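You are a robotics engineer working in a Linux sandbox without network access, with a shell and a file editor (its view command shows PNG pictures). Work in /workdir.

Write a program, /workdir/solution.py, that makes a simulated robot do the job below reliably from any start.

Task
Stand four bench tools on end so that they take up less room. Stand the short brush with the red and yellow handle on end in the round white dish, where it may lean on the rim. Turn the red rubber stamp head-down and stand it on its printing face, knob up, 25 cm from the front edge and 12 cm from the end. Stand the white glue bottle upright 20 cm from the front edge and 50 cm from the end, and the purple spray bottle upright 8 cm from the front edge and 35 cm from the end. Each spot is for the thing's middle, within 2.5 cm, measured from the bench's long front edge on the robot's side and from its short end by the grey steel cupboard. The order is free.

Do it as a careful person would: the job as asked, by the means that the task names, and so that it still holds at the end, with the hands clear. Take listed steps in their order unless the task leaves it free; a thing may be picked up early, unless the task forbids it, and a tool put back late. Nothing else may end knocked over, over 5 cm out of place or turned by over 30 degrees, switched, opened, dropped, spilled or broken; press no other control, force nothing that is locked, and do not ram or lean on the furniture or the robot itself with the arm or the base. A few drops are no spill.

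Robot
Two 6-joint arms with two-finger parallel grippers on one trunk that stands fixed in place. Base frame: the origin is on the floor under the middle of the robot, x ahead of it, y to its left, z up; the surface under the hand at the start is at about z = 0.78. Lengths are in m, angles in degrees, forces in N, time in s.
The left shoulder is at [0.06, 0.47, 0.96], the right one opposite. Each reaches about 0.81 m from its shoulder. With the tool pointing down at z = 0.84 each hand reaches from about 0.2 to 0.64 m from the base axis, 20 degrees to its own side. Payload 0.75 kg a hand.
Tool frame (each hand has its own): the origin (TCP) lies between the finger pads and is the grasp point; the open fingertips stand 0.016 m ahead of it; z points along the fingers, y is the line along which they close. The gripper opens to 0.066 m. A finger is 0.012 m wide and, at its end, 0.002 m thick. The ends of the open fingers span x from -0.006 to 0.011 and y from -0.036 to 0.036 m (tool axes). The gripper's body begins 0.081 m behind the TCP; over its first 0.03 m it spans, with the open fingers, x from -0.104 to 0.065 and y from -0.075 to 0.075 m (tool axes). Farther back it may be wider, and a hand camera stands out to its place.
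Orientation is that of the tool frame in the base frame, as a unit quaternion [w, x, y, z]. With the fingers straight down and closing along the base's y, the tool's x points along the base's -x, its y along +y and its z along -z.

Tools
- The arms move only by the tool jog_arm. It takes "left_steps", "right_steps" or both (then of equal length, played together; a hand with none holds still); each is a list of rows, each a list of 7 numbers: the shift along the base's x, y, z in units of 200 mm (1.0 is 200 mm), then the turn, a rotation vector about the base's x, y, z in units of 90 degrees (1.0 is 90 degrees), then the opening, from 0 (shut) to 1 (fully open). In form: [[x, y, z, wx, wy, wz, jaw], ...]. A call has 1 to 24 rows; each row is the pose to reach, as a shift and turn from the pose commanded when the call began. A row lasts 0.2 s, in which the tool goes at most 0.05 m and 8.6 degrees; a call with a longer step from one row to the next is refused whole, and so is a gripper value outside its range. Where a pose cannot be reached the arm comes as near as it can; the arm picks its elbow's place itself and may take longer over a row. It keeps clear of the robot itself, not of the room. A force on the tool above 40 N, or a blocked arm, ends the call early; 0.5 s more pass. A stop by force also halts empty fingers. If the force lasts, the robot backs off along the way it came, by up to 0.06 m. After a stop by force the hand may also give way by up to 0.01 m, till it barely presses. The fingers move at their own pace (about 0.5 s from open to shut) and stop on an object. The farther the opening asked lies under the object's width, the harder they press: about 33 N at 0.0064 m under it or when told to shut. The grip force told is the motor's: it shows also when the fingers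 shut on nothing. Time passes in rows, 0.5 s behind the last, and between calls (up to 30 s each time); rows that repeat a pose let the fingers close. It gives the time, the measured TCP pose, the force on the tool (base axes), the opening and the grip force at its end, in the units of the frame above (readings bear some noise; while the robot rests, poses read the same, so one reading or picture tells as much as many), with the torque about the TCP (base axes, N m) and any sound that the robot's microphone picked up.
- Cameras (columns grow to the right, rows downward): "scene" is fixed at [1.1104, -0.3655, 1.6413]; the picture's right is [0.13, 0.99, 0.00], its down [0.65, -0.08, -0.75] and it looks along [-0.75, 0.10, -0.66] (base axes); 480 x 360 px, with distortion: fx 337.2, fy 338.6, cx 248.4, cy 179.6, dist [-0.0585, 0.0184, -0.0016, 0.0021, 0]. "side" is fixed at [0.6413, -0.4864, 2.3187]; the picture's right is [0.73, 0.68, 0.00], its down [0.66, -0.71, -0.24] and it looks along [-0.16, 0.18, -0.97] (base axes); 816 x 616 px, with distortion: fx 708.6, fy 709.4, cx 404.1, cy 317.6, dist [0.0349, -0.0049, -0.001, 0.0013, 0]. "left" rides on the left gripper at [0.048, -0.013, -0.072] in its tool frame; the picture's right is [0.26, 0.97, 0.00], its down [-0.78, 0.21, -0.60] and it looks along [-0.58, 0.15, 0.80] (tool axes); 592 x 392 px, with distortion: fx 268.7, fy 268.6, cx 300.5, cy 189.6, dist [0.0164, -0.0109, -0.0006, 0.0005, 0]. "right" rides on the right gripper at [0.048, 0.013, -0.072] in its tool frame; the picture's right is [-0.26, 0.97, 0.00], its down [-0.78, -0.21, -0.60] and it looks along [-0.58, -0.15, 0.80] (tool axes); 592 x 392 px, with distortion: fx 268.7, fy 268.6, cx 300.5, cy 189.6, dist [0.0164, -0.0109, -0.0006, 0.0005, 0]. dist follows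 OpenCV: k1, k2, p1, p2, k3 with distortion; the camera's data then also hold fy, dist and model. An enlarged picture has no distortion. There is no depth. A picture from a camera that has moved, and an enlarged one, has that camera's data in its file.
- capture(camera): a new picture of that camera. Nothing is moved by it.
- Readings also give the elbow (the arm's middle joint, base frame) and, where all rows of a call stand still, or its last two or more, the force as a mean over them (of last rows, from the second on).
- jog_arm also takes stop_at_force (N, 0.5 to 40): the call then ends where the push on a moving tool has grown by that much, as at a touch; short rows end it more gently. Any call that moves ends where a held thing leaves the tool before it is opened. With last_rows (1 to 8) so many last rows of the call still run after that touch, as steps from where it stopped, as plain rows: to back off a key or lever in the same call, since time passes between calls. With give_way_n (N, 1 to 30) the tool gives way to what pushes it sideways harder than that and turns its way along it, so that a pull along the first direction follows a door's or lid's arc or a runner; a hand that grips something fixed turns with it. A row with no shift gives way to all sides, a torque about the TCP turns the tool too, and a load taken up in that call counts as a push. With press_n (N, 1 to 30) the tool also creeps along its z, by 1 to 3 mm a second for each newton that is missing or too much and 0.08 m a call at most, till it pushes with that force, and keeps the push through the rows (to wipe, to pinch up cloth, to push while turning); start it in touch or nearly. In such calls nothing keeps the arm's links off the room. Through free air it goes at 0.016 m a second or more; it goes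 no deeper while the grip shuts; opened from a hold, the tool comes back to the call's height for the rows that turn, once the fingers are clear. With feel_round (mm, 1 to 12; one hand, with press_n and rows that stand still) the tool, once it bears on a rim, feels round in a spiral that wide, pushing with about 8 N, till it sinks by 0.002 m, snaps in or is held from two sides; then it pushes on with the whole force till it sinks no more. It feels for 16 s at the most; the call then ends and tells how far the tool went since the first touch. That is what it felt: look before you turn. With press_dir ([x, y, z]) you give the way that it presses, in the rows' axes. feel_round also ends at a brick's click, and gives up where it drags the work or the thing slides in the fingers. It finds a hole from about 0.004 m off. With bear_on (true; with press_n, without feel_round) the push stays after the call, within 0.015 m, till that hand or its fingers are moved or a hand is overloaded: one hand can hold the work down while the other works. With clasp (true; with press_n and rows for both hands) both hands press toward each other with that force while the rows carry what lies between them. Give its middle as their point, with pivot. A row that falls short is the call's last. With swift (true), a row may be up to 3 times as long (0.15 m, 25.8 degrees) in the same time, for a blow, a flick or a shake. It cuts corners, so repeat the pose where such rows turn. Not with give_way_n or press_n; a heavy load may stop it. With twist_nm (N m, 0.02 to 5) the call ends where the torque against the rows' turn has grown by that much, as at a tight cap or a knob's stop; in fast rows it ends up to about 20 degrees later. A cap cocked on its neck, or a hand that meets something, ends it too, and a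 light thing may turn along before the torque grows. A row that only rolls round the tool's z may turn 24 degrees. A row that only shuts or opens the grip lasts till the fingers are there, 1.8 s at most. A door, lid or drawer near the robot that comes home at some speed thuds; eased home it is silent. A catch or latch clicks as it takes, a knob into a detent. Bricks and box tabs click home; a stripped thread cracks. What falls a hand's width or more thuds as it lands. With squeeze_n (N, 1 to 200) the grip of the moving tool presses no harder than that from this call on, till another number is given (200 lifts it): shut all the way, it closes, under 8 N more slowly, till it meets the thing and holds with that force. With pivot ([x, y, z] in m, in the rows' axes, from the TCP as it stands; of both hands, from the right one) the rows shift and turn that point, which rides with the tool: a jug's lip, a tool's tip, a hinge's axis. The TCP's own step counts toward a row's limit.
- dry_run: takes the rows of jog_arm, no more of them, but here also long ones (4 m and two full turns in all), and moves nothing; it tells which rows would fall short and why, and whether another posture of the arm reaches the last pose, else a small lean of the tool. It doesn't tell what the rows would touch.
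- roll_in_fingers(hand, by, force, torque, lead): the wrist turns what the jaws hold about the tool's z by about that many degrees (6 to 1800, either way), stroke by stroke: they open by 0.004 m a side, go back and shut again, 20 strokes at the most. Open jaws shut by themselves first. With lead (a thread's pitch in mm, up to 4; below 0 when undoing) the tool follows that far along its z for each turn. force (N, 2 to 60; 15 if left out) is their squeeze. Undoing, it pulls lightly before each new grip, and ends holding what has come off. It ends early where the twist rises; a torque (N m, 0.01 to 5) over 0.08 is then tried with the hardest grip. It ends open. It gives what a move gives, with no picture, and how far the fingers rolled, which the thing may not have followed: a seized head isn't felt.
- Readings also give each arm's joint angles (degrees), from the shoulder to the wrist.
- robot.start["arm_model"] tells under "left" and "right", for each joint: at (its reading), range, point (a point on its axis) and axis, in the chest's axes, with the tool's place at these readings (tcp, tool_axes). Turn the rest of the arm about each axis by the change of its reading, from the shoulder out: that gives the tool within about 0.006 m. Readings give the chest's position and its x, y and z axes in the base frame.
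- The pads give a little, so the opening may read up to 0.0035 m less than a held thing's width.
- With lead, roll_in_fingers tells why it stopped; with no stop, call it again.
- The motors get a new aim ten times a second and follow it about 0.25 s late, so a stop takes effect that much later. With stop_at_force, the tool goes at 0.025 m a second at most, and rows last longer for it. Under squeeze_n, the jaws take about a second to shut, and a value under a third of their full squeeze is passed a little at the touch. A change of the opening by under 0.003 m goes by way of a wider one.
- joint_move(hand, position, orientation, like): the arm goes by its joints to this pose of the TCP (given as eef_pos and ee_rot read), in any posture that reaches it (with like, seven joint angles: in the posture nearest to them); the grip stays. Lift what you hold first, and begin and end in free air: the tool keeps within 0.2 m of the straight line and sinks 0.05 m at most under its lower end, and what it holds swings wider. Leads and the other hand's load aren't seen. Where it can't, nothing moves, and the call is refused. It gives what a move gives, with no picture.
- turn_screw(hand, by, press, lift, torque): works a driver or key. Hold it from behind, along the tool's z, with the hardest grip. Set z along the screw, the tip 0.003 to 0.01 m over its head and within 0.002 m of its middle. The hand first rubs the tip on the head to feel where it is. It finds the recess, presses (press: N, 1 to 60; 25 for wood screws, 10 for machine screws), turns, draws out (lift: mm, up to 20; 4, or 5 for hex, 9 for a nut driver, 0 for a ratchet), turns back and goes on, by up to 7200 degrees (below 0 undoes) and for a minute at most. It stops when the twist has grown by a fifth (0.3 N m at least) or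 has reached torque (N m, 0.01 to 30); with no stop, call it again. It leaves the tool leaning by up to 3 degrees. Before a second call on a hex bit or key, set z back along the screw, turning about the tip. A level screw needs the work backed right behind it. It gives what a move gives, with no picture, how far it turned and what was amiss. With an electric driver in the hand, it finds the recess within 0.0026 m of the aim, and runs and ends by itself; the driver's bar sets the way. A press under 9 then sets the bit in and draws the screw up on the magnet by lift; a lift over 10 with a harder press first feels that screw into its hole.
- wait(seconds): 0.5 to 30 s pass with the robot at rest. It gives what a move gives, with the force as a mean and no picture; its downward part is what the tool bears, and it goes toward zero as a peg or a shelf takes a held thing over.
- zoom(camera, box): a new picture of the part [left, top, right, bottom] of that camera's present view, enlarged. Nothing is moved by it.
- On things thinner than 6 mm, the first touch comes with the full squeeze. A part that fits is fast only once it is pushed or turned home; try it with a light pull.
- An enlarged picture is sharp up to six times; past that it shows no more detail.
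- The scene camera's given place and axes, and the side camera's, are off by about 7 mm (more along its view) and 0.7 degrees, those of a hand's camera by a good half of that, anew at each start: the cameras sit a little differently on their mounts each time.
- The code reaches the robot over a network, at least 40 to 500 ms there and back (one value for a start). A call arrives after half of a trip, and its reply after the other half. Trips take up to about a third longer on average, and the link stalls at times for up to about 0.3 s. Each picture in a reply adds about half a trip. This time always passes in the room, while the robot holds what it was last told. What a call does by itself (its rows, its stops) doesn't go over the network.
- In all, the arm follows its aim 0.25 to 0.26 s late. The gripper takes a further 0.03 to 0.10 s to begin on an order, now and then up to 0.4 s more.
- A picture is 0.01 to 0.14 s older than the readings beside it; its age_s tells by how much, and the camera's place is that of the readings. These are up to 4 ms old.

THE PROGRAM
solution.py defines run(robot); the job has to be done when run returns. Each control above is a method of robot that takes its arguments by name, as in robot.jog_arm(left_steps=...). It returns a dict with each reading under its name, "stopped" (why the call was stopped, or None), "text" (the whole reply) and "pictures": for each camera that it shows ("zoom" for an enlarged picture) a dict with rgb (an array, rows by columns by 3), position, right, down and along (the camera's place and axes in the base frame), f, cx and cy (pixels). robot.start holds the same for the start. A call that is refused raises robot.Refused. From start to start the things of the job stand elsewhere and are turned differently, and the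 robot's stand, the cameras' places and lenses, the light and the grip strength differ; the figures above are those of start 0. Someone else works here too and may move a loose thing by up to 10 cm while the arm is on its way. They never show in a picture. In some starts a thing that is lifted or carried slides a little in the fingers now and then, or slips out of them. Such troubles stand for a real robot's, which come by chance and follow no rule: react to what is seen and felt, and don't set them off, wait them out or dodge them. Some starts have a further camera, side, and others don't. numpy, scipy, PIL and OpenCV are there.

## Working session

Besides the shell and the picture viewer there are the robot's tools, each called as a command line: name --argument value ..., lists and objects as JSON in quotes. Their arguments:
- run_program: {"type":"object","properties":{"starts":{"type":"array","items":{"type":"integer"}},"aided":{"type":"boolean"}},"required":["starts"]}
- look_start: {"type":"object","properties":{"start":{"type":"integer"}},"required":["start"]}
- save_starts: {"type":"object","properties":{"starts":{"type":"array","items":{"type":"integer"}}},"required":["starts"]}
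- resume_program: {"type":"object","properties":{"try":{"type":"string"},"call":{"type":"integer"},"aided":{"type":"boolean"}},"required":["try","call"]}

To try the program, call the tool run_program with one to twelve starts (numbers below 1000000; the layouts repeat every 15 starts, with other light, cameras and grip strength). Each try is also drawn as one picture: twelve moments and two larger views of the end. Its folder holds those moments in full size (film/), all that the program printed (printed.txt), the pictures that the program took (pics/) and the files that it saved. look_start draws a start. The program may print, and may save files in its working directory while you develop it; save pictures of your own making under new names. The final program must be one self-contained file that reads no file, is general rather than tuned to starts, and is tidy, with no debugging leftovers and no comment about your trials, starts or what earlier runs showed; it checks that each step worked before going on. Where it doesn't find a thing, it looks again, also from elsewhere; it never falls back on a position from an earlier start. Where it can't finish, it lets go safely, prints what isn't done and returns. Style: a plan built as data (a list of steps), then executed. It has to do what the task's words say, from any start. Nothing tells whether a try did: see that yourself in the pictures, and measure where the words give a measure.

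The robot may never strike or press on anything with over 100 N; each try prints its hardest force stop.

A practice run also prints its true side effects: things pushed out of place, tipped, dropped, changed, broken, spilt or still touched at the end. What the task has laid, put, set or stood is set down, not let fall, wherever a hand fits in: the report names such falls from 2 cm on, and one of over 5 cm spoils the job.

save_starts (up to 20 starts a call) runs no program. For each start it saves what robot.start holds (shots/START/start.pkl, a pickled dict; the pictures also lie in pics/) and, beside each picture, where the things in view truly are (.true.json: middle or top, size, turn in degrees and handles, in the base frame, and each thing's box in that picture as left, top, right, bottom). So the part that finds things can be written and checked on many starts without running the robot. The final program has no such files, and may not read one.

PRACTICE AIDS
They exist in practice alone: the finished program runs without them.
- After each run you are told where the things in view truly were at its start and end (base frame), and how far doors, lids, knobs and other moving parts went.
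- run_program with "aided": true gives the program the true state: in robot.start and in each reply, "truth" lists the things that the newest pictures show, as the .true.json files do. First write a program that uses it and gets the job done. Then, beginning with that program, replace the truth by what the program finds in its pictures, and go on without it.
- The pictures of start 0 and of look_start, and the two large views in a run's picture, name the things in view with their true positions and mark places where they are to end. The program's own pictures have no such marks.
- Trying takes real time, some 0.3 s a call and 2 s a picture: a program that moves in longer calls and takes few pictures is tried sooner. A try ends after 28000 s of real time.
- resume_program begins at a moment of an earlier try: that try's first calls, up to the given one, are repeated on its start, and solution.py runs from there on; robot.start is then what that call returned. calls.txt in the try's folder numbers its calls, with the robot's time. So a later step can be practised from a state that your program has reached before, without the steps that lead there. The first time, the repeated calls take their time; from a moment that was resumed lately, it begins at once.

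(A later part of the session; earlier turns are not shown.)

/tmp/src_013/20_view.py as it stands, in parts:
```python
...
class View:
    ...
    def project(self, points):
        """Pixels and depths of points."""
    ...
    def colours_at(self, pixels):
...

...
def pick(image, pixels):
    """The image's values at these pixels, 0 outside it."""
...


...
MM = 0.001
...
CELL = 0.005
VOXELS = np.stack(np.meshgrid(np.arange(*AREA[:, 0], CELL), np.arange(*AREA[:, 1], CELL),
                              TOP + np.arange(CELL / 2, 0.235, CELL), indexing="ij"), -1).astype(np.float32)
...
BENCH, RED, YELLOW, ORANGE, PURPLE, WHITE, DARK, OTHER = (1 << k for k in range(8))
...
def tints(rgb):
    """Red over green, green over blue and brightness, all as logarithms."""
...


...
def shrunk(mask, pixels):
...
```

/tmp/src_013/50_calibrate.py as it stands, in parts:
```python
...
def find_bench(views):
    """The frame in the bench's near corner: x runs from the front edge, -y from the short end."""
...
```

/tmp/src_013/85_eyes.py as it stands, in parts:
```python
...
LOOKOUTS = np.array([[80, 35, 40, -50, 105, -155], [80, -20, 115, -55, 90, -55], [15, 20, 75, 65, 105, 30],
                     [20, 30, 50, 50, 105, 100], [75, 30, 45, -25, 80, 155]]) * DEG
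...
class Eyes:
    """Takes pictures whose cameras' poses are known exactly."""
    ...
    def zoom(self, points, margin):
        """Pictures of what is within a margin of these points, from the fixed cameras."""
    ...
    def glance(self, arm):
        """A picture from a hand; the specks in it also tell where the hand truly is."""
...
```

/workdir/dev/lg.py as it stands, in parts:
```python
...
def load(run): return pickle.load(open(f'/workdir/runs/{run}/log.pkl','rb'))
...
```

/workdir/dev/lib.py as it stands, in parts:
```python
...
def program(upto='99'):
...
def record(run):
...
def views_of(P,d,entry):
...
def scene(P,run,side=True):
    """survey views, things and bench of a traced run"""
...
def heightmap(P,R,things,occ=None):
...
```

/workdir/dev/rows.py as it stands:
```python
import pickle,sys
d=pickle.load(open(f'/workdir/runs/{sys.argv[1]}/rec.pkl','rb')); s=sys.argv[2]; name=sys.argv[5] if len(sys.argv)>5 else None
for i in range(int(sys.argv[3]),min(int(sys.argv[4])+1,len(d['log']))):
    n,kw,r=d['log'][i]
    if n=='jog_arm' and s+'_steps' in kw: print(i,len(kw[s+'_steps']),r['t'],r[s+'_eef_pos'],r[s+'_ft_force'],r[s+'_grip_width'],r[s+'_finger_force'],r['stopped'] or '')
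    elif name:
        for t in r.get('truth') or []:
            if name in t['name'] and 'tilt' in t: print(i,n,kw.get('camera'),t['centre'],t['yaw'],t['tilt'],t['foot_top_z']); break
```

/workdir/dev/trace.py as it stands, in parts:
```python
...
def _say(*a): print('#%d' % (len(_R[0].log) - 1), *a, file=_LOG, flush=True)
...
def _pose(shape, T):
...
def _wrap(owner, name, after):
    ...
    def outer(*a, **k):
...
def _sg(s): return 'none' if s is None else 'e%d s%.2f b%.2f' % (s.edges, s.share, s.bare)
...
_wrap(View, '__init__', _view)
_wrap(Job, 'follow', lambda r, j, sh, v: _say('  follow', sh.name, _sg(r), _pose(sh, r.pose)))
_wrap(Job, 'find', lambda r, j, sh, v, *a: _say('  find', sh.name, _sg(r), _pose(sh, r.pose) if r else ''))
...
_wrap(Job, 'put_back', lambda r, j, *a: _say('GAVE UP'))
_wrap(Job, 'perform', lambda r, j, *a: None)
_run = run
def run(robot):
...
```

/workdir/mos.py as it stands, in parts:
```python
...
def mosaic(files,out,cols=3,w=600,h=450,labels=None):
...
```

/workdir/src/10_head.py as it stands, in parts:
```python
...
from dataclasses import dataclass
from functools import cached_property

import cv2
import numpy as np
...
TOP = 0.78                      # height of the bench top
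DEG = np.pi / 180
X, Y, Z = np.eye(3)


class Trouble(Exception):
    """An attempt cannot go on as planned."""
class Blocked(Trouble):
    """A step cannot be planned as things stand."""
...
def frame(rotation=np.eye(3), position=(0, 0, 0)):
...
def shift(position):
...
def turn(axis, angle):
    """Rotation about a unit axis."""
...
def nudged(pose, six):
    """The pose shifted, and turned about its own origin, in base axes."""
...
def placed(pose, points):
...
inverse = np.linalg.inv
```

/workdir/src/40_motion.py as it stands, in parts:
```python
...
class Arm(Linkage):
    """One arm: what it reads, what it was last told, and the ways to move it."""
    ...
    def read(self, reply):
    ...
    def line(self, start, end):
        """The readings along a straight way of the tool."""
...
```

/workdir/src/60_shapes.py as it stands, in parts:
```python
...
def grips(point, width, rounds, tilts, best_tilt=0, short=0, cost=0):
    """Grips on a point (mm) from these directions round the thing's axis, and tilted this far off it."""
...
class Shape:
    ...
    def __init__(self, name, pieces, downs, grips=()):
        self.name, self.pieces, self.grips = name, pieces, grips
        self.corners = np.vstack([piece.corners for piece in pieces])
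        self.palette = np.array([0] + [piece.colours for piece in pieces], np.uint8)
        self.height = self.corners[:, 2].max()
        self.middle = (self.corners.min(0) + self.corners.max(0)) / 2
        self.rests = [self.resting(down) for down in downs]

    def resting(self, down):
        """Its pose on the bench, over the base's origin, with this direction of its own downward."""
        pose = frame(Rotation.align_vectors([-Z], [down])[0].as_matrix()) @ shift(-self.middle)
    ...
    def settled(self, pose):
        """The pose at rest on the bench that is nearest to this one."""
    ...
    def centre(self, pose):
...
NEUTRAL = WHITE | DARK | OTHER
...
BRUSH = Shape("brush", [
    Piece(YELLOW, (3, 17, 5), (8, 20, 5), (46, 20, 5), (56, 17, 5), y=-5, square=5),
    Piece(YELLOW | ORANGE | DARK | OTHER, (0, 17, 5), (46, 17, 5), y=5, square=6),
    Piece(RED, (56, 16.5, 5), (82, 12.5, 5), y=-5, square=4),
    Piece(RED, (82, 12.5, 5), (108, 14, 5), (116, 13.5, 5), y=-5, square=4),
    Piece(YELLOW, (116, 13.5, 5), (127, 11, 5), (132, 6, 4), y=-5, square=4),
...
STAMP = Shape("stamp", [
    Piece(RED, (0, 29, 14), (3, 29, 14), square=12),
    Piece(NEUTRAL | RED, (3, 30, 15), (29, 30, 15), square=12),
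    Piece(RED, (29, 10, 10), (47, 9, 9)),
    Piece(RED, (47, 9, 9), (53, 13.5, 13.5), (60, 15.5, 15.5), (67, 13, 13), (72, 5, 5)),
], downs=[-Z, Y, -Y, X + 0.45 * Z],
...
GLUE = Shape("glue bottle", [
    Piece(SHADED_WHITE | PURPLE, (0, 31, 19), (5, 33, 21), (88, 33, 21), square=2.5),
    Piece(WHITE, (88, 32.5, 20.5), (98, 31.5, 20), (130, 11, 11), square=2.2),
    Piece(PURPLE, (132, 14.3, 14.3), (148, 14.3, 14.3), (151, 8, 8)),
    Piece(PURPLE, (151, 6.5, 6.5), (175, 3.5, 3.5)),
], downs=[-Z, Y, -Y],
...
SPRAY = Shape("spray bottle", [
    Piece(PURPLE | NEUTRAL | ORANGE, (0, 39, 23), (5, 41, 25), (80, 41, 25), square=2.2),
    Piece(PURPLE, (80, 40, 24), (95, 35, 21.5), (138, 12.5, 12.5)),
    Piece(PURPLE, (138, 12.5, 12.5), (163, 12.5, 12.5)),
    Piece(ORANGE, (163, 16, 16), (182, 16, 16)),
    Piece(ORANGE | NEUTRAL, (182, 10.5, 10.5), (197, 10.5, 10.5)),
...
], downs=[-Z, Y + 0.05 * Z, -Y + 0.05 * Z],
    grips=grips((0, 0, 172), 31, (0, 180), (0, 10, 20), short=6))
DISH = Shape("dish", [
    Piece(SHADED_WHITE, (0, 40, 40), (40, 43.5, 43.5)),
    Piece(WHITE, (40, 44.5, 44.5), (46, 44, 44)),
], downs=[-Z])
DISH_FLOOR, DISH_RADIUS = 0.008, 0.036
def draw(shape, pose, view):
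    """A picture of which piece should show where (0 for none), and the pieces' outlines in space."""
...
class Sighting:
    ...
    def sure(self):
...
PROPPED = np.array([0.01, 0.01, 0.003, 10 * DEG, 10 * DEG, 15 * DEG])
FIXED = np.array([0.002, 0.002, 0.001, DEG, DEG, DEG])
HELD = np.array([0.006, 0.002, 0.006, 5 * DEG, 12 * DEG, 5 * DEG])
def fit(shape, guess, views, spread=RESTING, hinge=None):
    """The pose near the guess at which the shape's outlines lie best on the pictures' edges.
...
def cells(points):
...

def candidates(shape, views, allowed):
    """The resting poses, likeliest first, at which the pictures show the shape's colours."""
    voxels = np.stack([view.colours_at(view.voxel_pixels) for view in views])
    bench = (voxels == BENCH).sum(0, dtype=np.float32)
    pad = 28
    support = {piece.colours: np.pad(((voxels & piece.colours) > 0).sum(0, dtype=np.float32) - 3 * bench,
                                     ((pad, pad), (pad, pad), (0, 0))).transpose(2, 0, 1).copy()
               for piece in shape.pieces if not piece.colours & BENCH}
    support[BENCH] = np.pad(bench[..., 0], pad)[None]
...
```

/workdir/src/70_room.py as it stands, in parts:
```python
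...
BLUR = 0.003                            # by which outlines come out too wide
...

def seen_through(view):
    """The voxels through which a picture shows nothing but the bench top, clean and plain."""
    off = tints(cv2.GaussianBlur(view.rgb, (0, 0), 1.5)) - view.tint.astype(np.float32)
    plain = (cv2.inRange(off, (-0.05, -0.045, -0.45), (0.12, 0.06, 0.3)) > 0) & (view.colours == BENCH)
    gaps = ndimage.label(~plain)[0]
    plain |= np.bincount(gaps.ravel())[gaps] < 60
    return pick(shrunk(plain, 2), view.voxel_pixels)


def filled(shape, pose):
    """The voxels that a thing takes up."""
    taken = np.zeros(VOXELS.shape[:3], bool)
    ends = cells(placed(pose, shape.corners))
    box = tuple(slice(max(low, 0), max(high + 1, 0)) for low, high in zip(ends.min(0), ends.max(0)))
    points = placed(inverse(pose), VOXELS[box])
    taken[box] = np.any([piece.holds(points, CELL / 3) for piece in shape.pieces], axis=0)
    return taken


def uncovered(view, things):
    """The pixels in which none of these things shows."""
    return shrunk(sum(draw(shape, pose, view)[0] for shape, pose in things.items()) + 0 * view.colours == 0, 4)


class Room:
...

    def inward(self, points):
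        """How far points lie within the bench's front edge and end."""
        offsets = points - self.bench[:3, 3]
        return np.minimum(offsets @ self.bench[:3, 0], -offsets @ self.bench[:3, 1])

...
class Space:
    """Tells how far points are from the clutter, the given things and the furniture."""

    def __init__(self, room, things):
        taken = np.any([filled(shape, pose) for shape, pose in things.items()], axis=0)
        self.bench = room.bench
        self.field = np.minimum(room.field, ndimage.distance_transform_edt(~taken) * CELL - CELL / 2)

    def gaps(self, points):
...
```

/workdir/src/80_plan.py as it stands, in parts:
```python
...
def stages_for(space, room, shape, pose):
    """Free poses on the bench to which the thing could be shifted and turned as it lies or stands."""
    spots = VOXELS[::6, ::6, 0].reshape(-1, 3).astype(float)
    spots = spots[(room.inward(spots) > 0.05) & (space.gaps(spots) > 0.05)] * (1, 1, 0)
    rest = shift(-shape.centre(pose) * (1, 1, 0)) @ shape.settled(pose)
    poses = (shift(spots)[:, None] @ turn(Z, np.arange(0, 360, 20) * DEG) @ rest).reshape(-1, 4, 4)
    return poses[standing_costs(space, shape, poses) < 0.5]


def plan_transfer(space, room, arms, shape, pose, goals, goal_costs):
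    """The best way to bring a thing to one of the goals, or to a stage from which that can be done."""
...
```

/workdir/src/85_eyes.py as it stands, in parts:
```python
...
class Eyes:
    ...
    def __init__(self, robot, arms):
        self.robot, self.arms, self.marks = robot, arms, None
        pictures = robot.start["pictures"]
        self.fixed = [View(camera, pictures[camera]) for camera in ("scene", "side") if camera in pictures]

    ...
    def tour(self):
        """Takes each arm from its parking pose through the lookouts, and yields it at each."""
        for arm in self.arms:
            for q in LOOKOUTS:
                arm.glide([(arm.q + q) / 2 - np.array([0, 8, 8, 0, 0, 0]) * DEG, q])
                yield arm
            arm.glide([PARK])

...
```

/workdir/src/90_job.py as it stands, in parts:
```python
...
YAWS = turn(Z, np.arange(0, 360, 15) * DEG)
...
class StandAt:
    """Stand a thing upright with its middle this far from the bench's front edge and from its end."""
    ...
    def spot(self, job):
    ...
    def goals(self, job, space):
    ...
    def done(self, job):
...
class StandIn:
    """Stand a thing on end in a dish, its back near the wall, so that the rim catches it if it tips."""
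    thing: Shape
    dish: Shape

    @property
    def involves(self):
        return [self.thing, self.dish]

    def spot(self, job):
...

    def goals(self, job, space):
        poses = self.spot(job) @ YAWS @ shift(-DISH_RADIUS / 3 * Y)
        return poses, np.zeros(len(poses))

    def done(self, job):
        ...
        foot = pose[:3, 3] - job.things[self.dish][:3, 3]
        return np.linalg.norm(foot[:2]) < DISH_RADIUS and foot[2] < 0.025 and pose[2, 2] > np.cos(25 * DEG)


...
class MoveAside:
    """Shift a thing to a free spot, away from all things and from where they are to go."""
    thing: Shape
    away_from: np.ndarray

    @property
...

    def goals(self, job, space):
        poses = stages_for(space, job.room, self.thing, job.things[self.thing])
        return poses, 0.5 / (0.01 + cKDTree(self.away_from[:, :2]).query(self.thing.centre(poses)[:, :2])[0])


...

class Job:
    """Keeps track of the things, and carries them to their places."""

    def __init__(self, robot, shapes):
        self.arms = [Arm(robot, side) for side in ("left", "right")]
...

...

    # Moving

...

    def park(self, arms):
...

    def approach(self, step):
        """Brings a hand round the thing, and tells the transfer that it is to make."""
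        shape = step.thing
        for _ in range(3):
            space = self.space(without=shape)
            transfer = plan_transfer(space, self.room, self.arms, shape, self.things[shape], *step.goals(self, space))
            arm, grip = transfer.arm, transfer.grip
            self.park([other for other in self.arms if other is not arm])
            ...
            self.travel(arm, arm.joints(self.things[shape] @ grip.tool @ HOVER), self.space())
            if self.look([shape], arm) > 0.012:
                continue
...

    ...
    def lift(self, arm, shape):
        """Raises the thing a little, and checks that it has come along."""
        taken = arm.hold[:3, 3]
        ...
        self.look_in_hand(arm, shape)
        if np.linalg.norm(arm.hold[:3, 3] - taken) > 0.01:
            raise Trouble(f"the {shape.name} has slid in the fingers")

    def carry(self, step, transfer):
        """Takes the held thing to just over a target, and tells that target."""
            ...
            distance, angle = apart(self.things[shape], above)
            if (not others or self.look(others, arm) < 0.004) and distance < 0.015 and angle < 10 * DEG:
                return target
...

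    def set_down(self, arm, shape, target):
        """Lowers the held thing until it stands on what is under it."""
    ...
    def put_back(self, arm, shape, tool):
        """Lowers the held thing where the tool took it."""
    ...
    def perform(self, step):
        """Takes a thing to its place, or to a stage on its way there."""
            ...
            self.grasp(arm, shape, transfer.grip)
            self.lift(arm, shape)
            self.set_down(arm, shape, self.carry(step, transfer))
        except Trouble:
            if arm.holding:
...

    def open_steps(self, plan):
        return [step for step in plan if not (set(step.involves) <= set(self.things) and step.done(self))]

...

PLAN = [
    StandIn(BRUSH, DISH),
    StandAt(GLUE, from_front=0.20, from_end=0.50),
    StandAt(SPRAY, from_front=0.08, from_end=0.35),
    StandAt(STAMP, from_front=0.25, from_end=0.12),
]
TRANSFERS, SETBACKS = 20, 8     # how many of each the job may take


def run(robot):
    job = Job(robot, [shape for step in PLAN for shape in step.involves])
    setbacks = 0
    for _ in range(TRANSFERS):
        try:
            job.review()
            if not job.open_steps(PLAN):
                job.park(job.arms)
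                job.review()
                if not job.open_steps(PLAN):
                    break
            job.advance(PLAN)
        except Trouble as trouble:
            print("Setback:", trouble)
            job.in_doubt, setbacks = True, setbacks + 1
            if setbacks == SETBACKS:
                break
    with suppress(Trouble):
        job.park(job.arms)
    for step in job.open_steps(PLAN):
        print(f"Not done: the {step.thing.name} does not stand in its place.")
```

View /workdir/v/a.png

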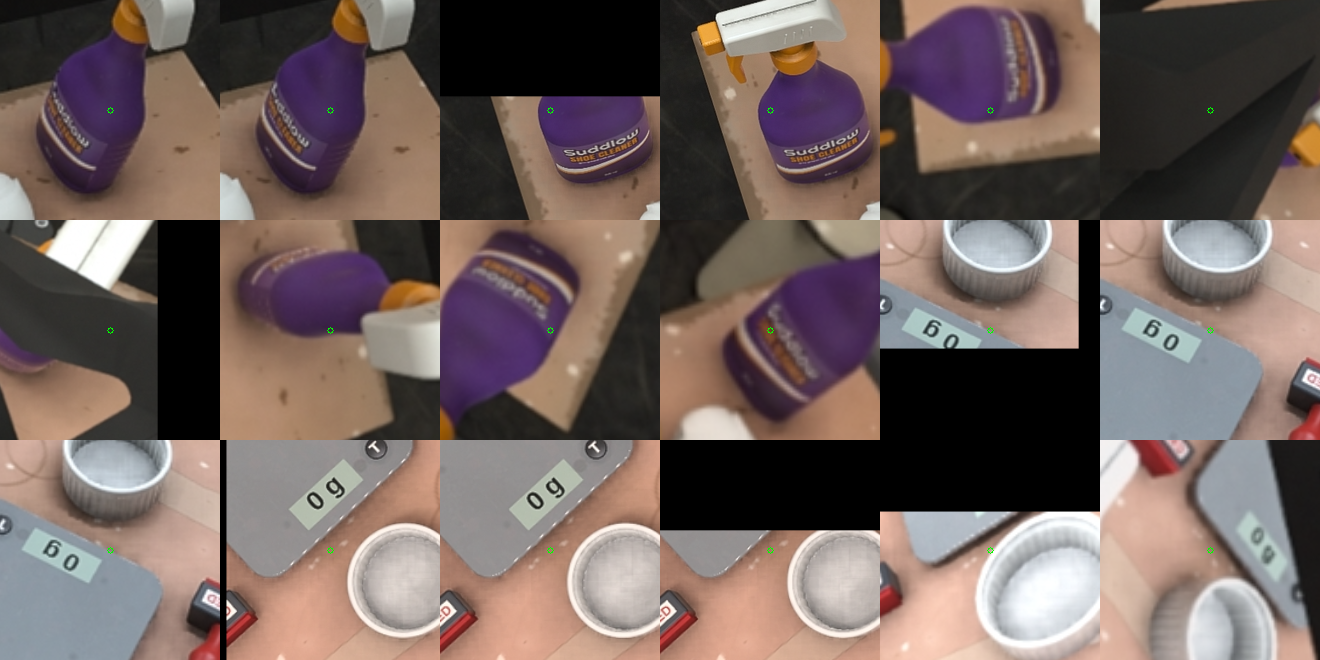

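```bash
cd /workdir; grep -B12 -m1 "left the tool" runs/015_start13/trace.txt | grep -v "glance\|follow" | cut -c1-170; n=$(grep -m1 "left the tool" runs/015_start13/trace.txt | sed 's/#\([0-9]*\).*/\1/'); python3 dev/rows.py 015_start13 right $((n-12)) $((n+3)) spray | cut -c1-150; python3 dev/rows.py 015_start10 left 144 154 spray | cut -c1-150;  python3 dev/rows.py 015_start9 left 344 352 stamp | cut -c1-150; grep -h "in hand" runs/015*/trace.txt runs/014*/trace.txt| sed 's/.*change \(\[[^]]*\]\).*foot \(-*[0-9]*\).*/\1 \2/' | awk -F'[][, ]+' '{d=sqrt($2^2+$3^2+$4^2); if (d>4.5) printf "%d(f%d) ", d, $5}'; echo; grep -c "in hand" runs/015*/trace.txt | tr '\n' ' '
```

```text
#442 review bare 0.04/0.65 0.02/0.70 0.01/0.95 0.05/0.74 0.06/0.90
#442 PLAN spray bottle right final cost 0.8 at [1,0,178] tilt 10
#444   travel right [-19,1,93,2,75,1] off [0,0,-1]
#447   look moved 0
#451   look moved 1
#454   grasp w32.7 off [2,2,1]
#459   in hand e290 s0.71 b0.03 change [0,-3,0] [-1,0,1] c[463,-599,914] tilt 1 | err [-5,2,1] true tilt 2 foot 20 w32.7
#460 !! send Trouble('stopped in row 12 (right hand): the held thing left the tool; the commanded pose is now the measured one')
448 7 817.9 [0.4544, -0.5999, 0.9894] [2.0, 0.6, 5.4] 0.0527 0.1 
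449 capture right [0.466, -0.603, 0.892] 162.0 0 [0.78, 1.005]
450 zoom scene [0.466, -0.603, 0.892] 162.0 0 [0.78, 1.005]
451 zoom side [0.466, -0.603, 0.892] 162.0 0 [0.78, 1.005]
452 4 821.6 [0.4582, -0.6023, 0.96] [2.6, -1.4, 6.1] 0.0527 0.1 
453 2 822.8 [0.4579, -0.5981, 0.9588] [-13.6, 4.3, -3.3] 0.0527 0.1 
454 3 824.5 [0.4581, -0.5974, 0.9592] [-6.2, 1.5, -0.8] 0.0327 25.1 
455 4 826.1 [0.4574, -0.5979, 0.972] [0.8, -0.8, -14.8] 0.0327 24.8 
456 3 827.6 [0.4585, -0.5981, 0.9803] [18.5, -4.7, -3.6] 0.0327 25.0 
457 capture right [0.468, -0.601, 0.913] 162.0 2 [0.8, 1.027]
458 zoom scene [0.468, -0.601, 0.913] 162.0 2 [0.8, 1.027]
459 zoom side [0.468, -0.601, 0.913] 162.0 2 [0.8, 1.027]
460 12 833.9 [0.4546, -0.5985, 1.1201] [7.3, -3.7, 7.5] 0.0002 19.7 stopped in row 12 (right hand): the held thing left the tool; the commanded pose i
461 3 835.6 [0.4552, -0.5977, 1.1194] [1.7, -0.5, 2.6] 0.0533 0.0 
462 13 839.0 [0.4338, -0.5905, 1.2135] [-14.8, 6.5, -17.8] 0.0533 0.1 
463 8 841.8 [0.2724, -0.5496, 1.2159] [7.0, -1.0, 11.0] 0.0533 0.1 
144 zoom scene [0.349, 0.262, 0.892] 0.0 0 [0.78, 1.005]
145 zoom side [0.349, 0.262, 0.892] 0.0 0 [0.78, 1.005]
146 4 253.7 [0.3568, 0.2602, 0.9603] [16.9, -9.7, 1.5] 0.0533 0.0 
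147 2 254.7 [0.3575, 0.2626, 0.9588] [11.9, -8.1, 3.2] 0.0533 0.1 
148 3 256.1 [0.3576, 0.2629, 0.9588] [10.4, -5.9, 2.3] 0.0324 33.4 
149 4 257.8 [0.3565, 0.2633, 0.9819] [3.1, -1.2, -7.8] 0.0238 32.9 
150 3 259.0 [0.3578, 0.263, 0.9816] [8.7, -2.7, 17.6] 0.0238 32.1 
151 capture left [0.345, 0.263, 0.892] 1.0 0 [0.78, 1.005]
152 zoom scene [0.345, 0.263, 0.892] 1.0 0 [0.78, 1.005]
153 zoom side [0.345, 0.263, 0.892] 0.0 0 [0.78, 1.005]
154 2 261.5 [0.3581, 0.263, 0.9816] [11.5, -4.2, 21.5] 0.0238 31.7 
344 5 647.5 [0.458, 0.2059, 0.8134] [0.3, 0.5, -8.9] 0.0264 32.6 
345 3 649.0 [0.4624, 0.2047, 0.8197] [4.2, -1.1, -7.7] 0.0264 33.0 
346 capture left [0.457, 0.179, 0.816] -11.0 90 [0.801, 0.831]
347 zoom scene [0.457, 0.179, 0.816] -11.0 90 [0.801, 0.831]
348 zoom side [0.458, 0.178, 0.817] -11.0 90 [0.802, 0.833]
349 4 654.2 [0.4615, 0.2047, 0.8483] [-1.9, 0.3, -8.9] 0.0002 26.2 
350 18 655.2 [0.4614, 0.205, 0.8488] [-8.7, 2.1, -1.2] 0.0002 26.0 stopped in row 1 (left hand): the held thing left the tool; the commanded pose is n
351 3 656.9 [0.4615, 0.205, 0.8488] [2.8, 0.4, 0.5] 0.0496 0.1 
352 15 660.8 [0.4692, 0.2567, 0.9262] [-2.0, -1.6, -8.3] 0.0496 0.0 
5(f59) 24(f0) 15(f1) 22(f0) 17(f2) 17(f0) 7(f5) 6(f0) 7(f7) 5(f8) 19(f0) 19(f-1) 7(f55) 17(f0) 5(f19) 11(f0) 7(f1) 
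runs/015_start10/trace.txt:13 runs/015_start11/trace.txt:39 runs/015_start12/trace.txt:10 runs/015_start13/trace.txt:22 runs/015_start14/trace.txt:11 runs/015_start7/trace.txt:11 runs/015_start8/trace.txt:10 runs/015_start9/trace.txt:16 
```

```bash
cd /workdir; cat > dev/moved.py <<'E'
"""things whose true place changed while no hand held them"""
import sys,glob,pickle,numpy as np
for pat in sys.argv[1:]:
  for run in sorted(glob.glob(f'/workdir/runs/{pat}*')):
    try: d=pickle.load(open(run+'/rec.pkl','rb'))
    except Exception: continue
    last={}; shut=-1
    for i,(n,kw,r) in enumerate(d['log']):
        if n=='jog_arm' and next(iter(kw.values()))[-1][-1]==0: shut=i
        for t in r.get('truth') or []:
            if 'centre' not in t or 'trigger' in t['name']: continue
            k=t['name']
            if 'strap' in k: continue
            if k in last and np.linalg.norm(np.subtract(t['centre'],last[k][1]))>0.006:
                job=k in('suede brush','pre-inked stamp','glue bottle','shoe cleaner spray')
                if not job or shut<last[k][0]-1: print(run.split('/')[-1],k,'calls',last[k][0],i,last[k][1],t['centre'])
            last[k]=(i,t['centre'])
E
python3 dev/moved.py 013 014 015 | cut -c1-150 | head -20
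```

```text
015_start10 solid toe form calls 60 61 [0.378, 0.121, 0.796] [0.378, 0.129, 0.796]
```

```bash
cd /workdir; cp -r src /tmp/src_015; python3 - <<'E'
f='src/70_room.py'; s=open(f).read()
a=s.index('def seen_through'); b=s.index('def filled')
s=s[:a]+'''def plain_bench(view):
    """The pixels that show nothing but the bench top, clean and plain."""
    off = tints(cv2.GaussianBlur(view.rgb, (0, 0), 1.5)) - view.tint.astype(np.float32)
    plain = (cv2.inRange(off, (-0.05, -0.045, -0.45), (0.12, 0.06, 0.3)) > 0) & (view.colours == BENCH)
    gaps = ndimage.label(~plain)[0]
    return shrunk(plain | (np.bincount(gaps.ravel())[gaps] < 60), 2)


'''+s[b:]
a=s.index('def uncovered'); b=s.index('    def inward')
s=s[:a]+'''def uncovered(view, things, views):
    """The pixels in which none of these things shows, nor the fingers, which are dark in all of a hand's views."""
    covered = np.zeros(view.colours.shape, bool)
    if view.camera in SIDES:
        covered = np.all([other.colours & (DARK | OTHER) for other in views if other.camera == view.camera], axis=0)
    for shape, pose in things.items():
        covered |= draw(shape, pose, view)[0] > 0
    return shrunk(~covered, 4)


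class Room:
    """The bench, and the space that whatever else stands on it may take up."""

    def __init__(self, bench, views, things):
        self.bench = bench
        self.free = np.zeros(VOXELS.shape[:3], bool)
        self.votes = np.zeros(VOXELS.shape[:3], np.int8)    # for and against something being there
        for view in views:
            eye = view.pose[:3, 3].astype(np.float32)
            behind = eye + (VOXELS - eye) * (eye[2] - TOP) / np.maximum(eye[2] - VOXELS[..., 2:], MM)
            colours = pick(view.colours * uncovered(view, things, views), view.voxel_pixels)
            colours *= self.inward(behind) > 0.01
            self.votes += (colours > BENCH).astype(np.int8) - (colours == BENCH)
            self.free |= pick(plain_bench(view), view.voxel_pixels)
        for shape, pose in things.items():
            self.free[ndimage.binary_dilation(filled(shape, pose).any(2), iterations=2)] = True
        self.depths = ndimage.distance_transform_edt(self.clutter()) * CELL
        self.feet = VOXELS[:, :, 1][ndimage.binary_erosion((self.depths[..., 1] > 0) & (self.votes[..., 1] > 3))]

    def disturbed(self, views):
        """Whether the pictures show bare bench where clutter stood."""
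        return any(pick(plain_bench(view), view.project(self.feet)[0]).sum() > 20 for view in views)

'''+s[b:]
s=s.replace('''    def __init__(self, room, things):
        taken = np.any([filled(shape, pose) for shape, pose in things.items()], axis=0)
        self.bench = room.bench
        self.field = np.minimum(room.field, ndimage.distance_transform_edt(~taken) * CELL - CELL / 2)
''','''    def __init__(self, room, things, shave=0.0):
        """The clutter is mapped on the large side; shave takes that much off it all round."""
        taken = np.zeros(VOXELS.shape[:3], bool)
        for shape, pose in things.items():
            taken |= filled(shape, pose)
        clutter, things = (ndimage.distance_transform_edt(~solid) * CELL - CELL / 2
                           for solid in (room.depths > shave, taken))
        self.bench, self.field = room.bench, np.minimum(clutter + BLUR * (clutter > 0), things)
''')
open(f,'w').write(s)

f='src/10_head.py'; s=open(f).read()
s=s.replace('''X, Y, Z = np.eye(3)
''','''X, Y, Z = np.eye(3)
SIDES = ("left", "right")
''')
open(f,'w').write(s)

f='src/60_shapes.py'; s=open(f).read()
a=s.index('def candidates')
s=s[:a]+'''def colour_support(shape, views):
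    """For each colour of the shape, how well the pictures agree that it fills each voxel; BENCH counts bare views."""
    voxels = np.stack([view.colours_at(view.voxel_pixels) for view in views])
    support = {BENCH: (voxels == BENCH).sum(0, dtype=np.float32)}
    for colours in {piece.colours for piece in shape.pieces if not piece.colours & BENCH}:
        support[colours] = ((voxels & colours) > 0).sum(0, dtype=np.float32) - 3 * support[BENCH]
    return support


def resting_guesses(shape, support, allowed):
    """The poses on the bench, likeliest first, at which the pictures show the shape's colours."""
    pad, (rows, columns), found = 28, allowed.shape, []
    layers = {colours: np.pad(votes, ((pad, pad), (pad, pad), (0, 0))).transpose(2, 0, 1).copy()
              for colours, votes in support.items()}
    for rest in shape.rests:
        best, best_yaw = np.full(allowed.shape, -np.inf), np.zeros(allowed.shape)
        for yaw in np.arange(0, 360, 15) * DEG:
            pose, score = turn(Z, yaw) @ rest, np.zeros(allowed.shape, np.float32)
            outline = placed(pose, shape.corners)
            outline = outline[ConvexHull(outline[:, :2]).vertices] * (1, 1, 0)
            around = outline * (1 + 0.012 / np.linalg.norm(outline, axis=1, keepdims=True))
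            for colours, points in [(colours, placed(pose, points)) for colours, points in shape.probes] + [(BENCH, around)]:
                spots = np.rint((points - (0, 0, TOP + CELL / 2)) / CELL).astype(int) + (pad, pad, 0)
                votes = sum(layers[colours][max(k, 0), i:i + rows, j:j + columns] for i, j, k in spots)
                score += np.log1p(4 * np.maximum(votes, 0) / len(spots))
            best_yaw[score > best], best = yaw, np.maximum(best, score)
        peaks = (best == ndimage.maximum_filter(best, 7)) & allowed & (best > 0)
        found += [(best[i, j], shift(VOXELS[i, j, 0] * (1, 1, 0)) @ turn(Z, best_yaw[i, j]) @ rest)
                  for i, j in zip(*np.nonzero(peaks))]
    return [pose for _, pose in sorted(found, key=lambda entry: -entry[0])]


def propped_guesses(shape, support, allowed):
    """Poses in any attitude at which the pictures show the shape's colours; found by trial and refinement."""
    def scores(poses):
        total = 0
        for colours, points in shape.probes:
            spots = np.clip(cells(placed(poses, points)), 0, np.array(VOXELS.shape[:3]) - 1)
            total += np.log1p(4 * np.maximum(support[colours][tuple(np.moveaxis(spots, -1, 0))].mean(-1), 0))
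        return total

    random = np.random.default_rng(0)
    colours, points = next(probe for probe in shape.probes if not probe[0] & NEUTRAL)
    votes = ndimage.gaussian_filter(support[colours], 1) * allowed[..., None]
    peaks = np.nonzero((votes == ndimage.maximum_filter(votes, 7)) & (votes > 0))
    anchor = shift(-points.mean(0))
    for peak in VOXELS[peaks][np.argsort(-votes[peaks])[:4]]:
        poses = frame(Rotation.random(3000, random).as_matrix(), peak + random.normal(0, 0.005, (3000, 3)))
        for spread in (1, 0.7, 0.5, 0.3, 0.2):
            best = np.repeat(poses[np.argsort(-scores(poses @ anchor))[:20]], 50, axis=0)
            poses = nudged(best, random.normal(0, spread * np.repeat([0.006, 12 * DEG], 3), (len(best), 6)))
        best = poses[scores(poses @ anchor).argmax()] @ anchor
        yield from best @ turn(Z, np.arange(0, 360, 45) * DEG)


def favoured(plain, others):
    """The plain sighting, unless one of the others fits the pictures clearly better; None if neither is sure."""
    odds = [(1.3 * plain.evidence, plain)] * bool(plain) + [(other.evidence, other) for other in others]
    return max((entry for entry in odds if entry[1].sure), key=lambda entry: entry[0], default=(0, None))[1]


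def search(shape, views, allowed):
    """Finds a thing that rests on the bench or is propped up on something; None if the pictures do not show it."""
    support = colour_support(shape, views)
    sighting = favoured(None, (fit(shape, pose, views) for pose in resting_guesses(shape, support, allowed)[:5]))
    if shape.grips and not (sighting and sighting.merit > 0.5):
        sighting = favoured(sighting, (fit(shape, pose, views, PROPPED) for pose in propped_guesses(shape, support, allowed)))
    return sighting
'''
s=s.replace('''    odds = [(1.3 * plain.evidence, plain)] * bool(plain) + [(other.evidence, other) for other in others]
    return max((entry for entry in odds if entry[1].sure), key=lambda entry: entry[0], default=(0, None))[1]
''','''    return max((sighting for sighting in (plain, *others) if sighting and sighting.sure), default=None,
               key=lambda sighting: sighting.evidence * (1.3 if sighting is plain else 1))
''')
s=s.replace('''        self.rests = [self.resting(down) for down in downs]
''','''        self.rests = [self.resting(down) for down in downs]
        self.probes = [(piece.colours, (0.75 * piece.corners + 0.25 * piece.middle)[::5])
                       for piece in pieces if not piece.colours & BENCH]
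''')
s=s.replace('''    grips=grips((0, 0, 172), 31, (0, 180), (0, 10, 20), short=6))''','''    grips=grips((0, 0, 172), 31, (0, 180), (0, 10, 20), short=6)
    + grips((0, 0, 145), 25, (90, 270), range(50, 91, 10), best_tilt=70, short=2, cost=12))''')
open(f,'w').write(s)

f='src/80_plan.py'; s=open(f).read()
s=s.replace('''    spots = spots[(room.inward(spots) > 0.05) & (space.gaps(spots) > 0.05)] * (1, 1, 0)
''','''    near = np.linalg.norm(spots - shape.centre(pose), axis=1) < 0.35
    spots = spots[near & (abs(spots[:, 1]) < 0.4) & (room.inward(spots) > 0.05) & (space.gaps(spots) > 0.05)] * (1, 1, 0)
''')
open(f,'w').write(s)

f='src/85_eyes.py'; s=open(f).read()
s=s.replace('''        self.robot, self.arms, self.marks = robot, arms, None
''','''        self.robot, self.arms, self.marks = robot, arms, None
        self.swings = cycle(np.outer([0, 8, -8], np.eye(6)[0]) * DEG)     # no tour looks from where the last did
''').replace('''        for arm in self.arms:
            for q in LOOKOUTS:
''','''        lookouts = LOOKOUTS + next(self.swings)
        for arm in self.arms:
            for q in lookouts:
''')
open(f,'w').write(s)
f='src/10_head.py'; s=open(f).read()
s=s.replace('from functools import cached_property\n','from functools import cached_property\nfrom itertools import cycle\n')
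open(f,'w').write(s)

f='src/90_job.py'; s=open(f).read()
s=s.replace('''    """Stand a thing on end in a dish, its back near the wall, so that the rim catches it if it tips."""''','''    """Stand a thing on end in a dish, leaning back a little, so that it comes to rest on the rim."""''')
s=s.replace('''        poses = self.spot(job) @ YAWS @ shift(-DISH_RADIUS / 3 * Y)
''','''        poses = self.spot(job) @ YAWS @ shift(-DISH_RADIUS / 3 * Y) @ turn(X, 13 * DEG)
''').replace('foot[2] < 0.025 and pose[2, 2] > np.cos(25 * DEG)','foot[2] < 0.025 and pose[2, 2] > np.cos(28 * DEG)')
s=s.replace('''    """Shift a thing to a free spot, away from all things and from where they are to go."""
    thing: Shape
    away_from: np.ndarray
''','''    """Shift a thing to a free spot where it is out of the way of another step."""
    thing: Shape
    for_step: object
''')
s=s.replace('''        return poses, 0.5 / (0.01 + cKDTree(self.away_from[:, :2]).query(self.thing.centre(poses)[:, :2])[0])
''','''        wanted = np.array([job.things[self.for_step.thing], self.for_step.spot(job)])[:, :2, 3]
        room = cKDTree(wanted).query(self.thing.centre(poses)[:, :2])[0]
        return poses, (np.maximum(0.22 - room, 0) / 0.03) ** 2
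''')
a=s.index('    def __init__(self, robot, shapes)'); b=s.index('    # Moving')
s=s[:a]+'''    def __init__(self, robot, plan):
        self.arms = [Arm(robot, side) for side in SIDES]
        self.eyes = Eyes(robot, self.arms)
        self.agenda, self.shapes = list(plan), [shape for step in plan for shape in step.involves]
        self.things, self.room, self.in_doubt = {}, None, True
        self.shave, self.cleared = 0.0, set()

    def space(self, *without):
        return Space(self.room, {shape: pose for shape, pose in self.things.items() if shape not in without}, self.shave)

    # Finding things

    def survey(self):
        """Finds all things and maps what else is on the bench."""
        self.park(self.arms)
        views = self.eyes.survey()
        bench = self.room.bench if self.room else find_bench(views)
        sightings = {shape: self.find(shape, views, np.inf) for shape in self.shapes}
        self.things = {shape: sighting.pose for shape, sighting in sightings.items() if sighting}
        self.room, self.in_doubt = Room(bench, views, self.things), False

    def follow(self, shape, views):
        """Seeks a thing about where it was."""
        pose = self.things[shape]
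        return favoured(fit(shape, shape.settled(pose), views), [fit(shape, pose, views, PROPPED)])

    def find(self, shape, views, radius):
        """Seeks a thing within a radius of where it was."""
        if shape not in self.things:
            return search(shape, views, np.ones(VOXELS.shape[:2], bool))
        near = np.linalg.norm((VOXELS[:, :, 0] - shape.centre(self.things[shape]))[..., :2], axis=-1) < radius
        sighting = self.follow(shape, views)
        return sighting if sighting and sighting.merit > 0.6 else favoured(None, [sighting, search(shape, views, near)])

    def outline(self, *shapes):
        return np.vstack([placed(self.things[shape], shape.corners) for shape in shapes])

    def look(self, arm, shape):
        """Looks where a thing is now; tells how far that is from where it was thought to be."""
        before, close = self.outline(shape), self.eyes.glance(arm)
        views = [close] + self.eyes.zoom(before, 0.04)
        if self.room.disturbed(views):
            raise Trouble("something else on the bench has been moved")
        sighting = self.follow(shape, views)
        if not sighting or sighting.merit < 0.45:
            sighting = self.find(shape, [close] + self.eyes.zoom(before, 0.13), 0.16)
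        if not sighting:
            raise Trouble(f"the {shape.name} is not to be seen")
        self.things[shape] = sighting.pose
        return cKDTree(before).query(self.outline(shape))[0].max()

    def review(self):
        """Checks from afar that nothing has gone from its place; surveys anew if in doubt."""
        if len(self.things) == len(self.shapes) and not self.in_doubt:
            views = self.eyes.zoom(self.outline(*self.shapes), 0.05)
            if not self.room.disturbed(views) and all(fit(shape, pose, views, FIXED).bare < 0.3
                                                      for shape, pose in self.things.items()):
                return
        self.survey()

    def look_in_hand(self, arm, shape):
        """Looks how the thing sits in the fingers: it may have slid down, or swung about their line."""
        if not arm.holding:
            raise Trouble(f"the {shape.name} has slipped out of the hand")
        views = [self.eyes.glance(arm)]
        views += self.eyes.zoom(placed(arm.pose @ inverse(arm.hold), shape.corners), 0.04)
        unmoved, *moved = (
            fit(shape, shift(-slid * Z) @ arm.pose @ turn(Y, swing * DEG) @ inverse(arm.hold), views, HELD, arm.pose)
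            for slid in (0, 0.012, 0.024) for swing in (0, -20, 20, -45, 45, -70, 70))
        sighting = favoured(unmoved, moved)
        if not sighting:
            raise Trouble(f"the {shape.name} is not to be seen in the hand")
        self.things[shape], arm.hold = sighting.pose, inverse(sighting.pose) @ arm.pose

'''+s[b:]
s=s.replace('self.space(without=shape)','self.space(shape)')
s=s.replace('''    def approach(self, step):
        """Brings a hand round the thing, and tells the transfer that it is to make."""
        shape = step.thing
        for _ in range(3):
            space = self.space(shape)
            transfer = plan_transfer(space, self.room, self.arms, shape, self.things[shape], *step.goals(self, space))
''','''    def transfer_for(self, step, *without):
        space = self.space(step.thing, *without)
        return plan_transfer(space, self.room, self.arms, step.thing, self.things[step.thing], *step.goals(self, space))

    def approach(self, step):
        """Brings a hand round the thing, and tells the transfer that it is to make."""
        shape = step.thing
        for _ in range(3):
            transfer = self.transfer_for(step)
''')
s=s.replace('self.look([shape], arm)','self.look(arm, shape)')
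s=s.replace('''        """Raises the thing a little, and checks that it has come along."""''','''        """Raises the thing a little; says whether it has come along without sliding in the fingers."""''')
s=s.replace('''        if np.linalg.norm(arm.hold[:3, 3] - taken) > 0.01:
            raise Trouble(f"the {shape.name} has slid in the fingers")
''','''        return np.linalg.norm(arm.hold[:3, 3] - taken) < 0.01
''')
s=s.replace('''            if (not others or self.look(others, arm) < 0.004) and distance < 0.015 and angle < 10 * DEG:''','''            if all(self.look(arm, other) < 0.004 for other in others) and distance < 0.015 and angle < 10 * DEG:''')
s=s.replace('''            self.lift(arm, shape)
            self.set_down(arm, shape, self.carry(step, transfer))
''','''            if self.lift(arm, shape):
                self.set_down(arm, shape, self.carry(step, transfer))
            else:
                self.put_back(arm, shape, taken_at)
''')
a=s.index('    def open_steps'); b=s.index('PLAN = [')
s=s[:a]+'''    # Working through the plan

    def open_steps(self):
        return [step for step in self.agenda if not (set(step.involves) <= set(self.things) and step.done(self))]

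    def clear_way(self, step):
        """Moves aside a thing that alone keeps this step from being done, and puts the step first."""
        for shape in self.things:
            if shape.grips and shape is not step.thing and (shape, step.thing) not in self.cleared:
                with suppress(Blocked):
                    self.transfer_for(step, shape)
                    self.perform(MoveAside(shape, step))
                    self.cleared.add((shape, step.thing))
                    return self.agenda.sort(key=lambda other: other is not step)
        raise Blocked("nothing that can be moved is in the way")

    def advance(self):
        """Makes one transfer: for the first open step that can be done, or else to clear the way for one."""
        steps = [step for step in self.open_steps() if set(step.involves) <= set(self.things)]
        if not steps:
            raise Trouble("what is left cannot be found")
        for self.shave, action, step in product(SHAVES, (self.perform, self.clear_way), steps):
            with suppress(Blocked):
                return action(step)
        raise Trouble("no hand gets at what is left")


'''+'''PLAN = [
    StandIn(BRUSH, DISH),
    StandAt(GLUE, from_front=0.20, from_end=0.50),
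    StandAt(SPRAY, from_front=0.08, from_end=0.35),
    StandAt(STAMP, from_front=0.25, from_end=0.12),
]
TRANSFERS, SETBACKS = 30, 8     # how many of each the job may take


def run(robot):
    job, setbacks = Job(robot, PLAN), 0
    for _ in range(TRANSFERS):
        try:
            job.review()
            if not job.open_steps():
                job.survey()
                if not job.open_steps():
                    break
            job.advance()
        except Trouble as trouble:
            print("Setback:", trouble)
            job.in_doubt, setbacks = True, setbacks + 1
            if setbacks == SETBACKS:
                break
    with suppress(Trouble):
        job.park(job.arms)
    for step in job.open_steps():
        print(f"Not done: the {step.thing.name} does not stand in its place.")
'''
s=s.replace('''class Job:
''','''SHAVES = (0, 0.006, 0.012, 0.02)    # how much of the mapped clutter is doubted, in turn, while no step can be planned


class Job:
''')
open(f,'w').write(s)
f='src/10_head.py'; s=open(f).read(); s=s.replace('import cycle','import cycle, product'); open(f,'w').write(s)

f='dev/trace.py'; s=open(f).read()
s=s.replace("_say('  follow', sh.name, _sg(r), _pose(sh, r.pose))","_say('  follow', sh.name, _sg(r), _pose(sh, r.pose) if r else '')")
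s=s.replace("_wrap(Job, 'perform', lambda r, j, *a: None)","_wrap(Job, 'perform', lambda r, j, st: (j.shave or type(st) is MoveAside) and _say('!! NOTE shave', j.shave, type(st).__name__))")
s=s.replace("_run = run","_wrap(Room, 'disturbed', lambda r, *a: r and _say('!! disturbed'))\n_run = run")
open(f,'w').write(s)
E
cat > /tmp/s1.py <<'E'
from dev.lib import *
import time
P=program('90'); DEG=P.DEG; Z=P.Z
for run in ('015_start11','015_start12'):
    d=record(run); groups={}
    for x in d['fits']:
        if len(x[4])>5: groups.setdefault(x[0],x[4])
    for call in list(groups)[1:3]:
      for side in (True,False):
        views=[v for v in views_of(P,d,groups[call]) if side or v.camera!='side']; t0=time.process_time()
        s=P.search(P.BRUSH,views,np.ones(P.VOXELS.shape[:2],bool)); T=[t for n,kw,r in d['log'][:call] for t in r.get('truth') or [] if t['name']=='suede brush'][-1]
        print(run,call,side,s and (s.edges,round(s.share,2),round(s.bare,2),P.BRUSH.centre(s.pose)-T['centre'],s.pose[2,:3]),'%.0fs'%(time.process_time()-t0),flush=True)
E
cat > /tmp/s2.py <<'E'
from dev.lib import *
from mos import mosaic
P=program('90'); ims=[]
for run in ('015_start11','015_start13','015_start7','015_start10','014_start6','014_start3'):
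    d,views,things,B=scene(P,run); R=P.Room(B,views,things); ims.append(heightmap(P,R,things)); seen=set(); cnt=[]
    for x in d['fits']:
        for e in x[4]:
            if e[0] not in seen and e[0]<330:
                seen.add(e[0]); v=views_of(P,d,[e])[0]; cnt.append((int(P.pick(P.plain_bench(v),v.project(R.feet)[0]).sum()),e[0]))
    print(run,len(R.feet),len(cnt),sorted(cnt)[::-1][:8],flush=True)
mosaic(ims,'v/a.png',2,660,380,['']*6)
E
export OMP_NUM_THREADS=1 OPENBLAS_NUM_THREADS=1; (python3 /tmp/s1.py > /tmp/h_0.txt 2>&1 & python3 /tmp/s2.py > /tmp/h_1.txt 2>&1; wait); cat /tmp/h_0.txt /tmp/h_1.txt
```

```text
015_start11 135 True (1257, 0.86, np.float64(0.01), array([-0.003, -0.001,  0.   ]), array([ 0.007, -0.908,  0.419])) 8s
015_start11 135 False (1068, 0.84, np.float64(0.01), array([-0.003, -0.   ,  0.   ]), array([ 0.06 , -0.906,  0.418])) 7s
015_start11 200 True (1248, 0.85, np.float64(0.01), array([-0.003, -0.   ,  0.   ]), array([ 0.05 , -0.907,  0.418])) 8s
015_start11 200 False (1070, 0.84, np.float64(0.01), array([-0.003, -0.   ,  0.   ]), array([ 0.048, -0.907,  0.418])) 7s
015_start12 142 True (1224, 0.84, np.float64(0.01), array([0.002, 0.001, 0.   ]), array([-0.   , -0.909,  0.416])) 8s
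015_start12 142 False (951, 0.81, np.float64(0.01), array([0.002, 0.001, 0.   ]), array([ 0.025, -0.91 ,  0.414])) 6s
015_start12 218 True (1235, 0.84, np.float64(0.01), array([0.002, 0.001, 0.   ]), array([-0.024, -0.909,  0.415])) 7s
015_start12 218 False (959, 0.8, np.float64(0.01), array([0.002, 0.001, 0.   ]), array([ 0.046, -0.909,  0.413])) 6s
015_start11 3105 125 [(0, 329), (0, 328), (0, 325), (0, 324), (0, 323), (0, 309), (0, 308), (0, 307)]
015_start13 3084 135 [(3, 211), (0, 326), (0, 325), (0, 324), (0, 322), (0, 321), (0, 320), (0, 316)]
015_start7 3078 131 [(309, 73), (263, 70), (179, 88), (0, 323), (0, 322), (0, 319), (0, 318), (0, 317)]
015_start10 2910 126 [(0, 329), (0, 325), (0, 322), (0, 316), (0, 314), (0, 312), (0, 308), (0, 305)]
014_start6 2591 106 [(0, 267), (0, 266), (0, 263), (0, 262), (0, 261), (0, 260), (0, 259), (0, 246)]
014_start3 3582 127 [(3, 158), (0, 325), (0, 324), (0, 323), (0, 319), (0, 318), (0, 317), (0, 307)]
```

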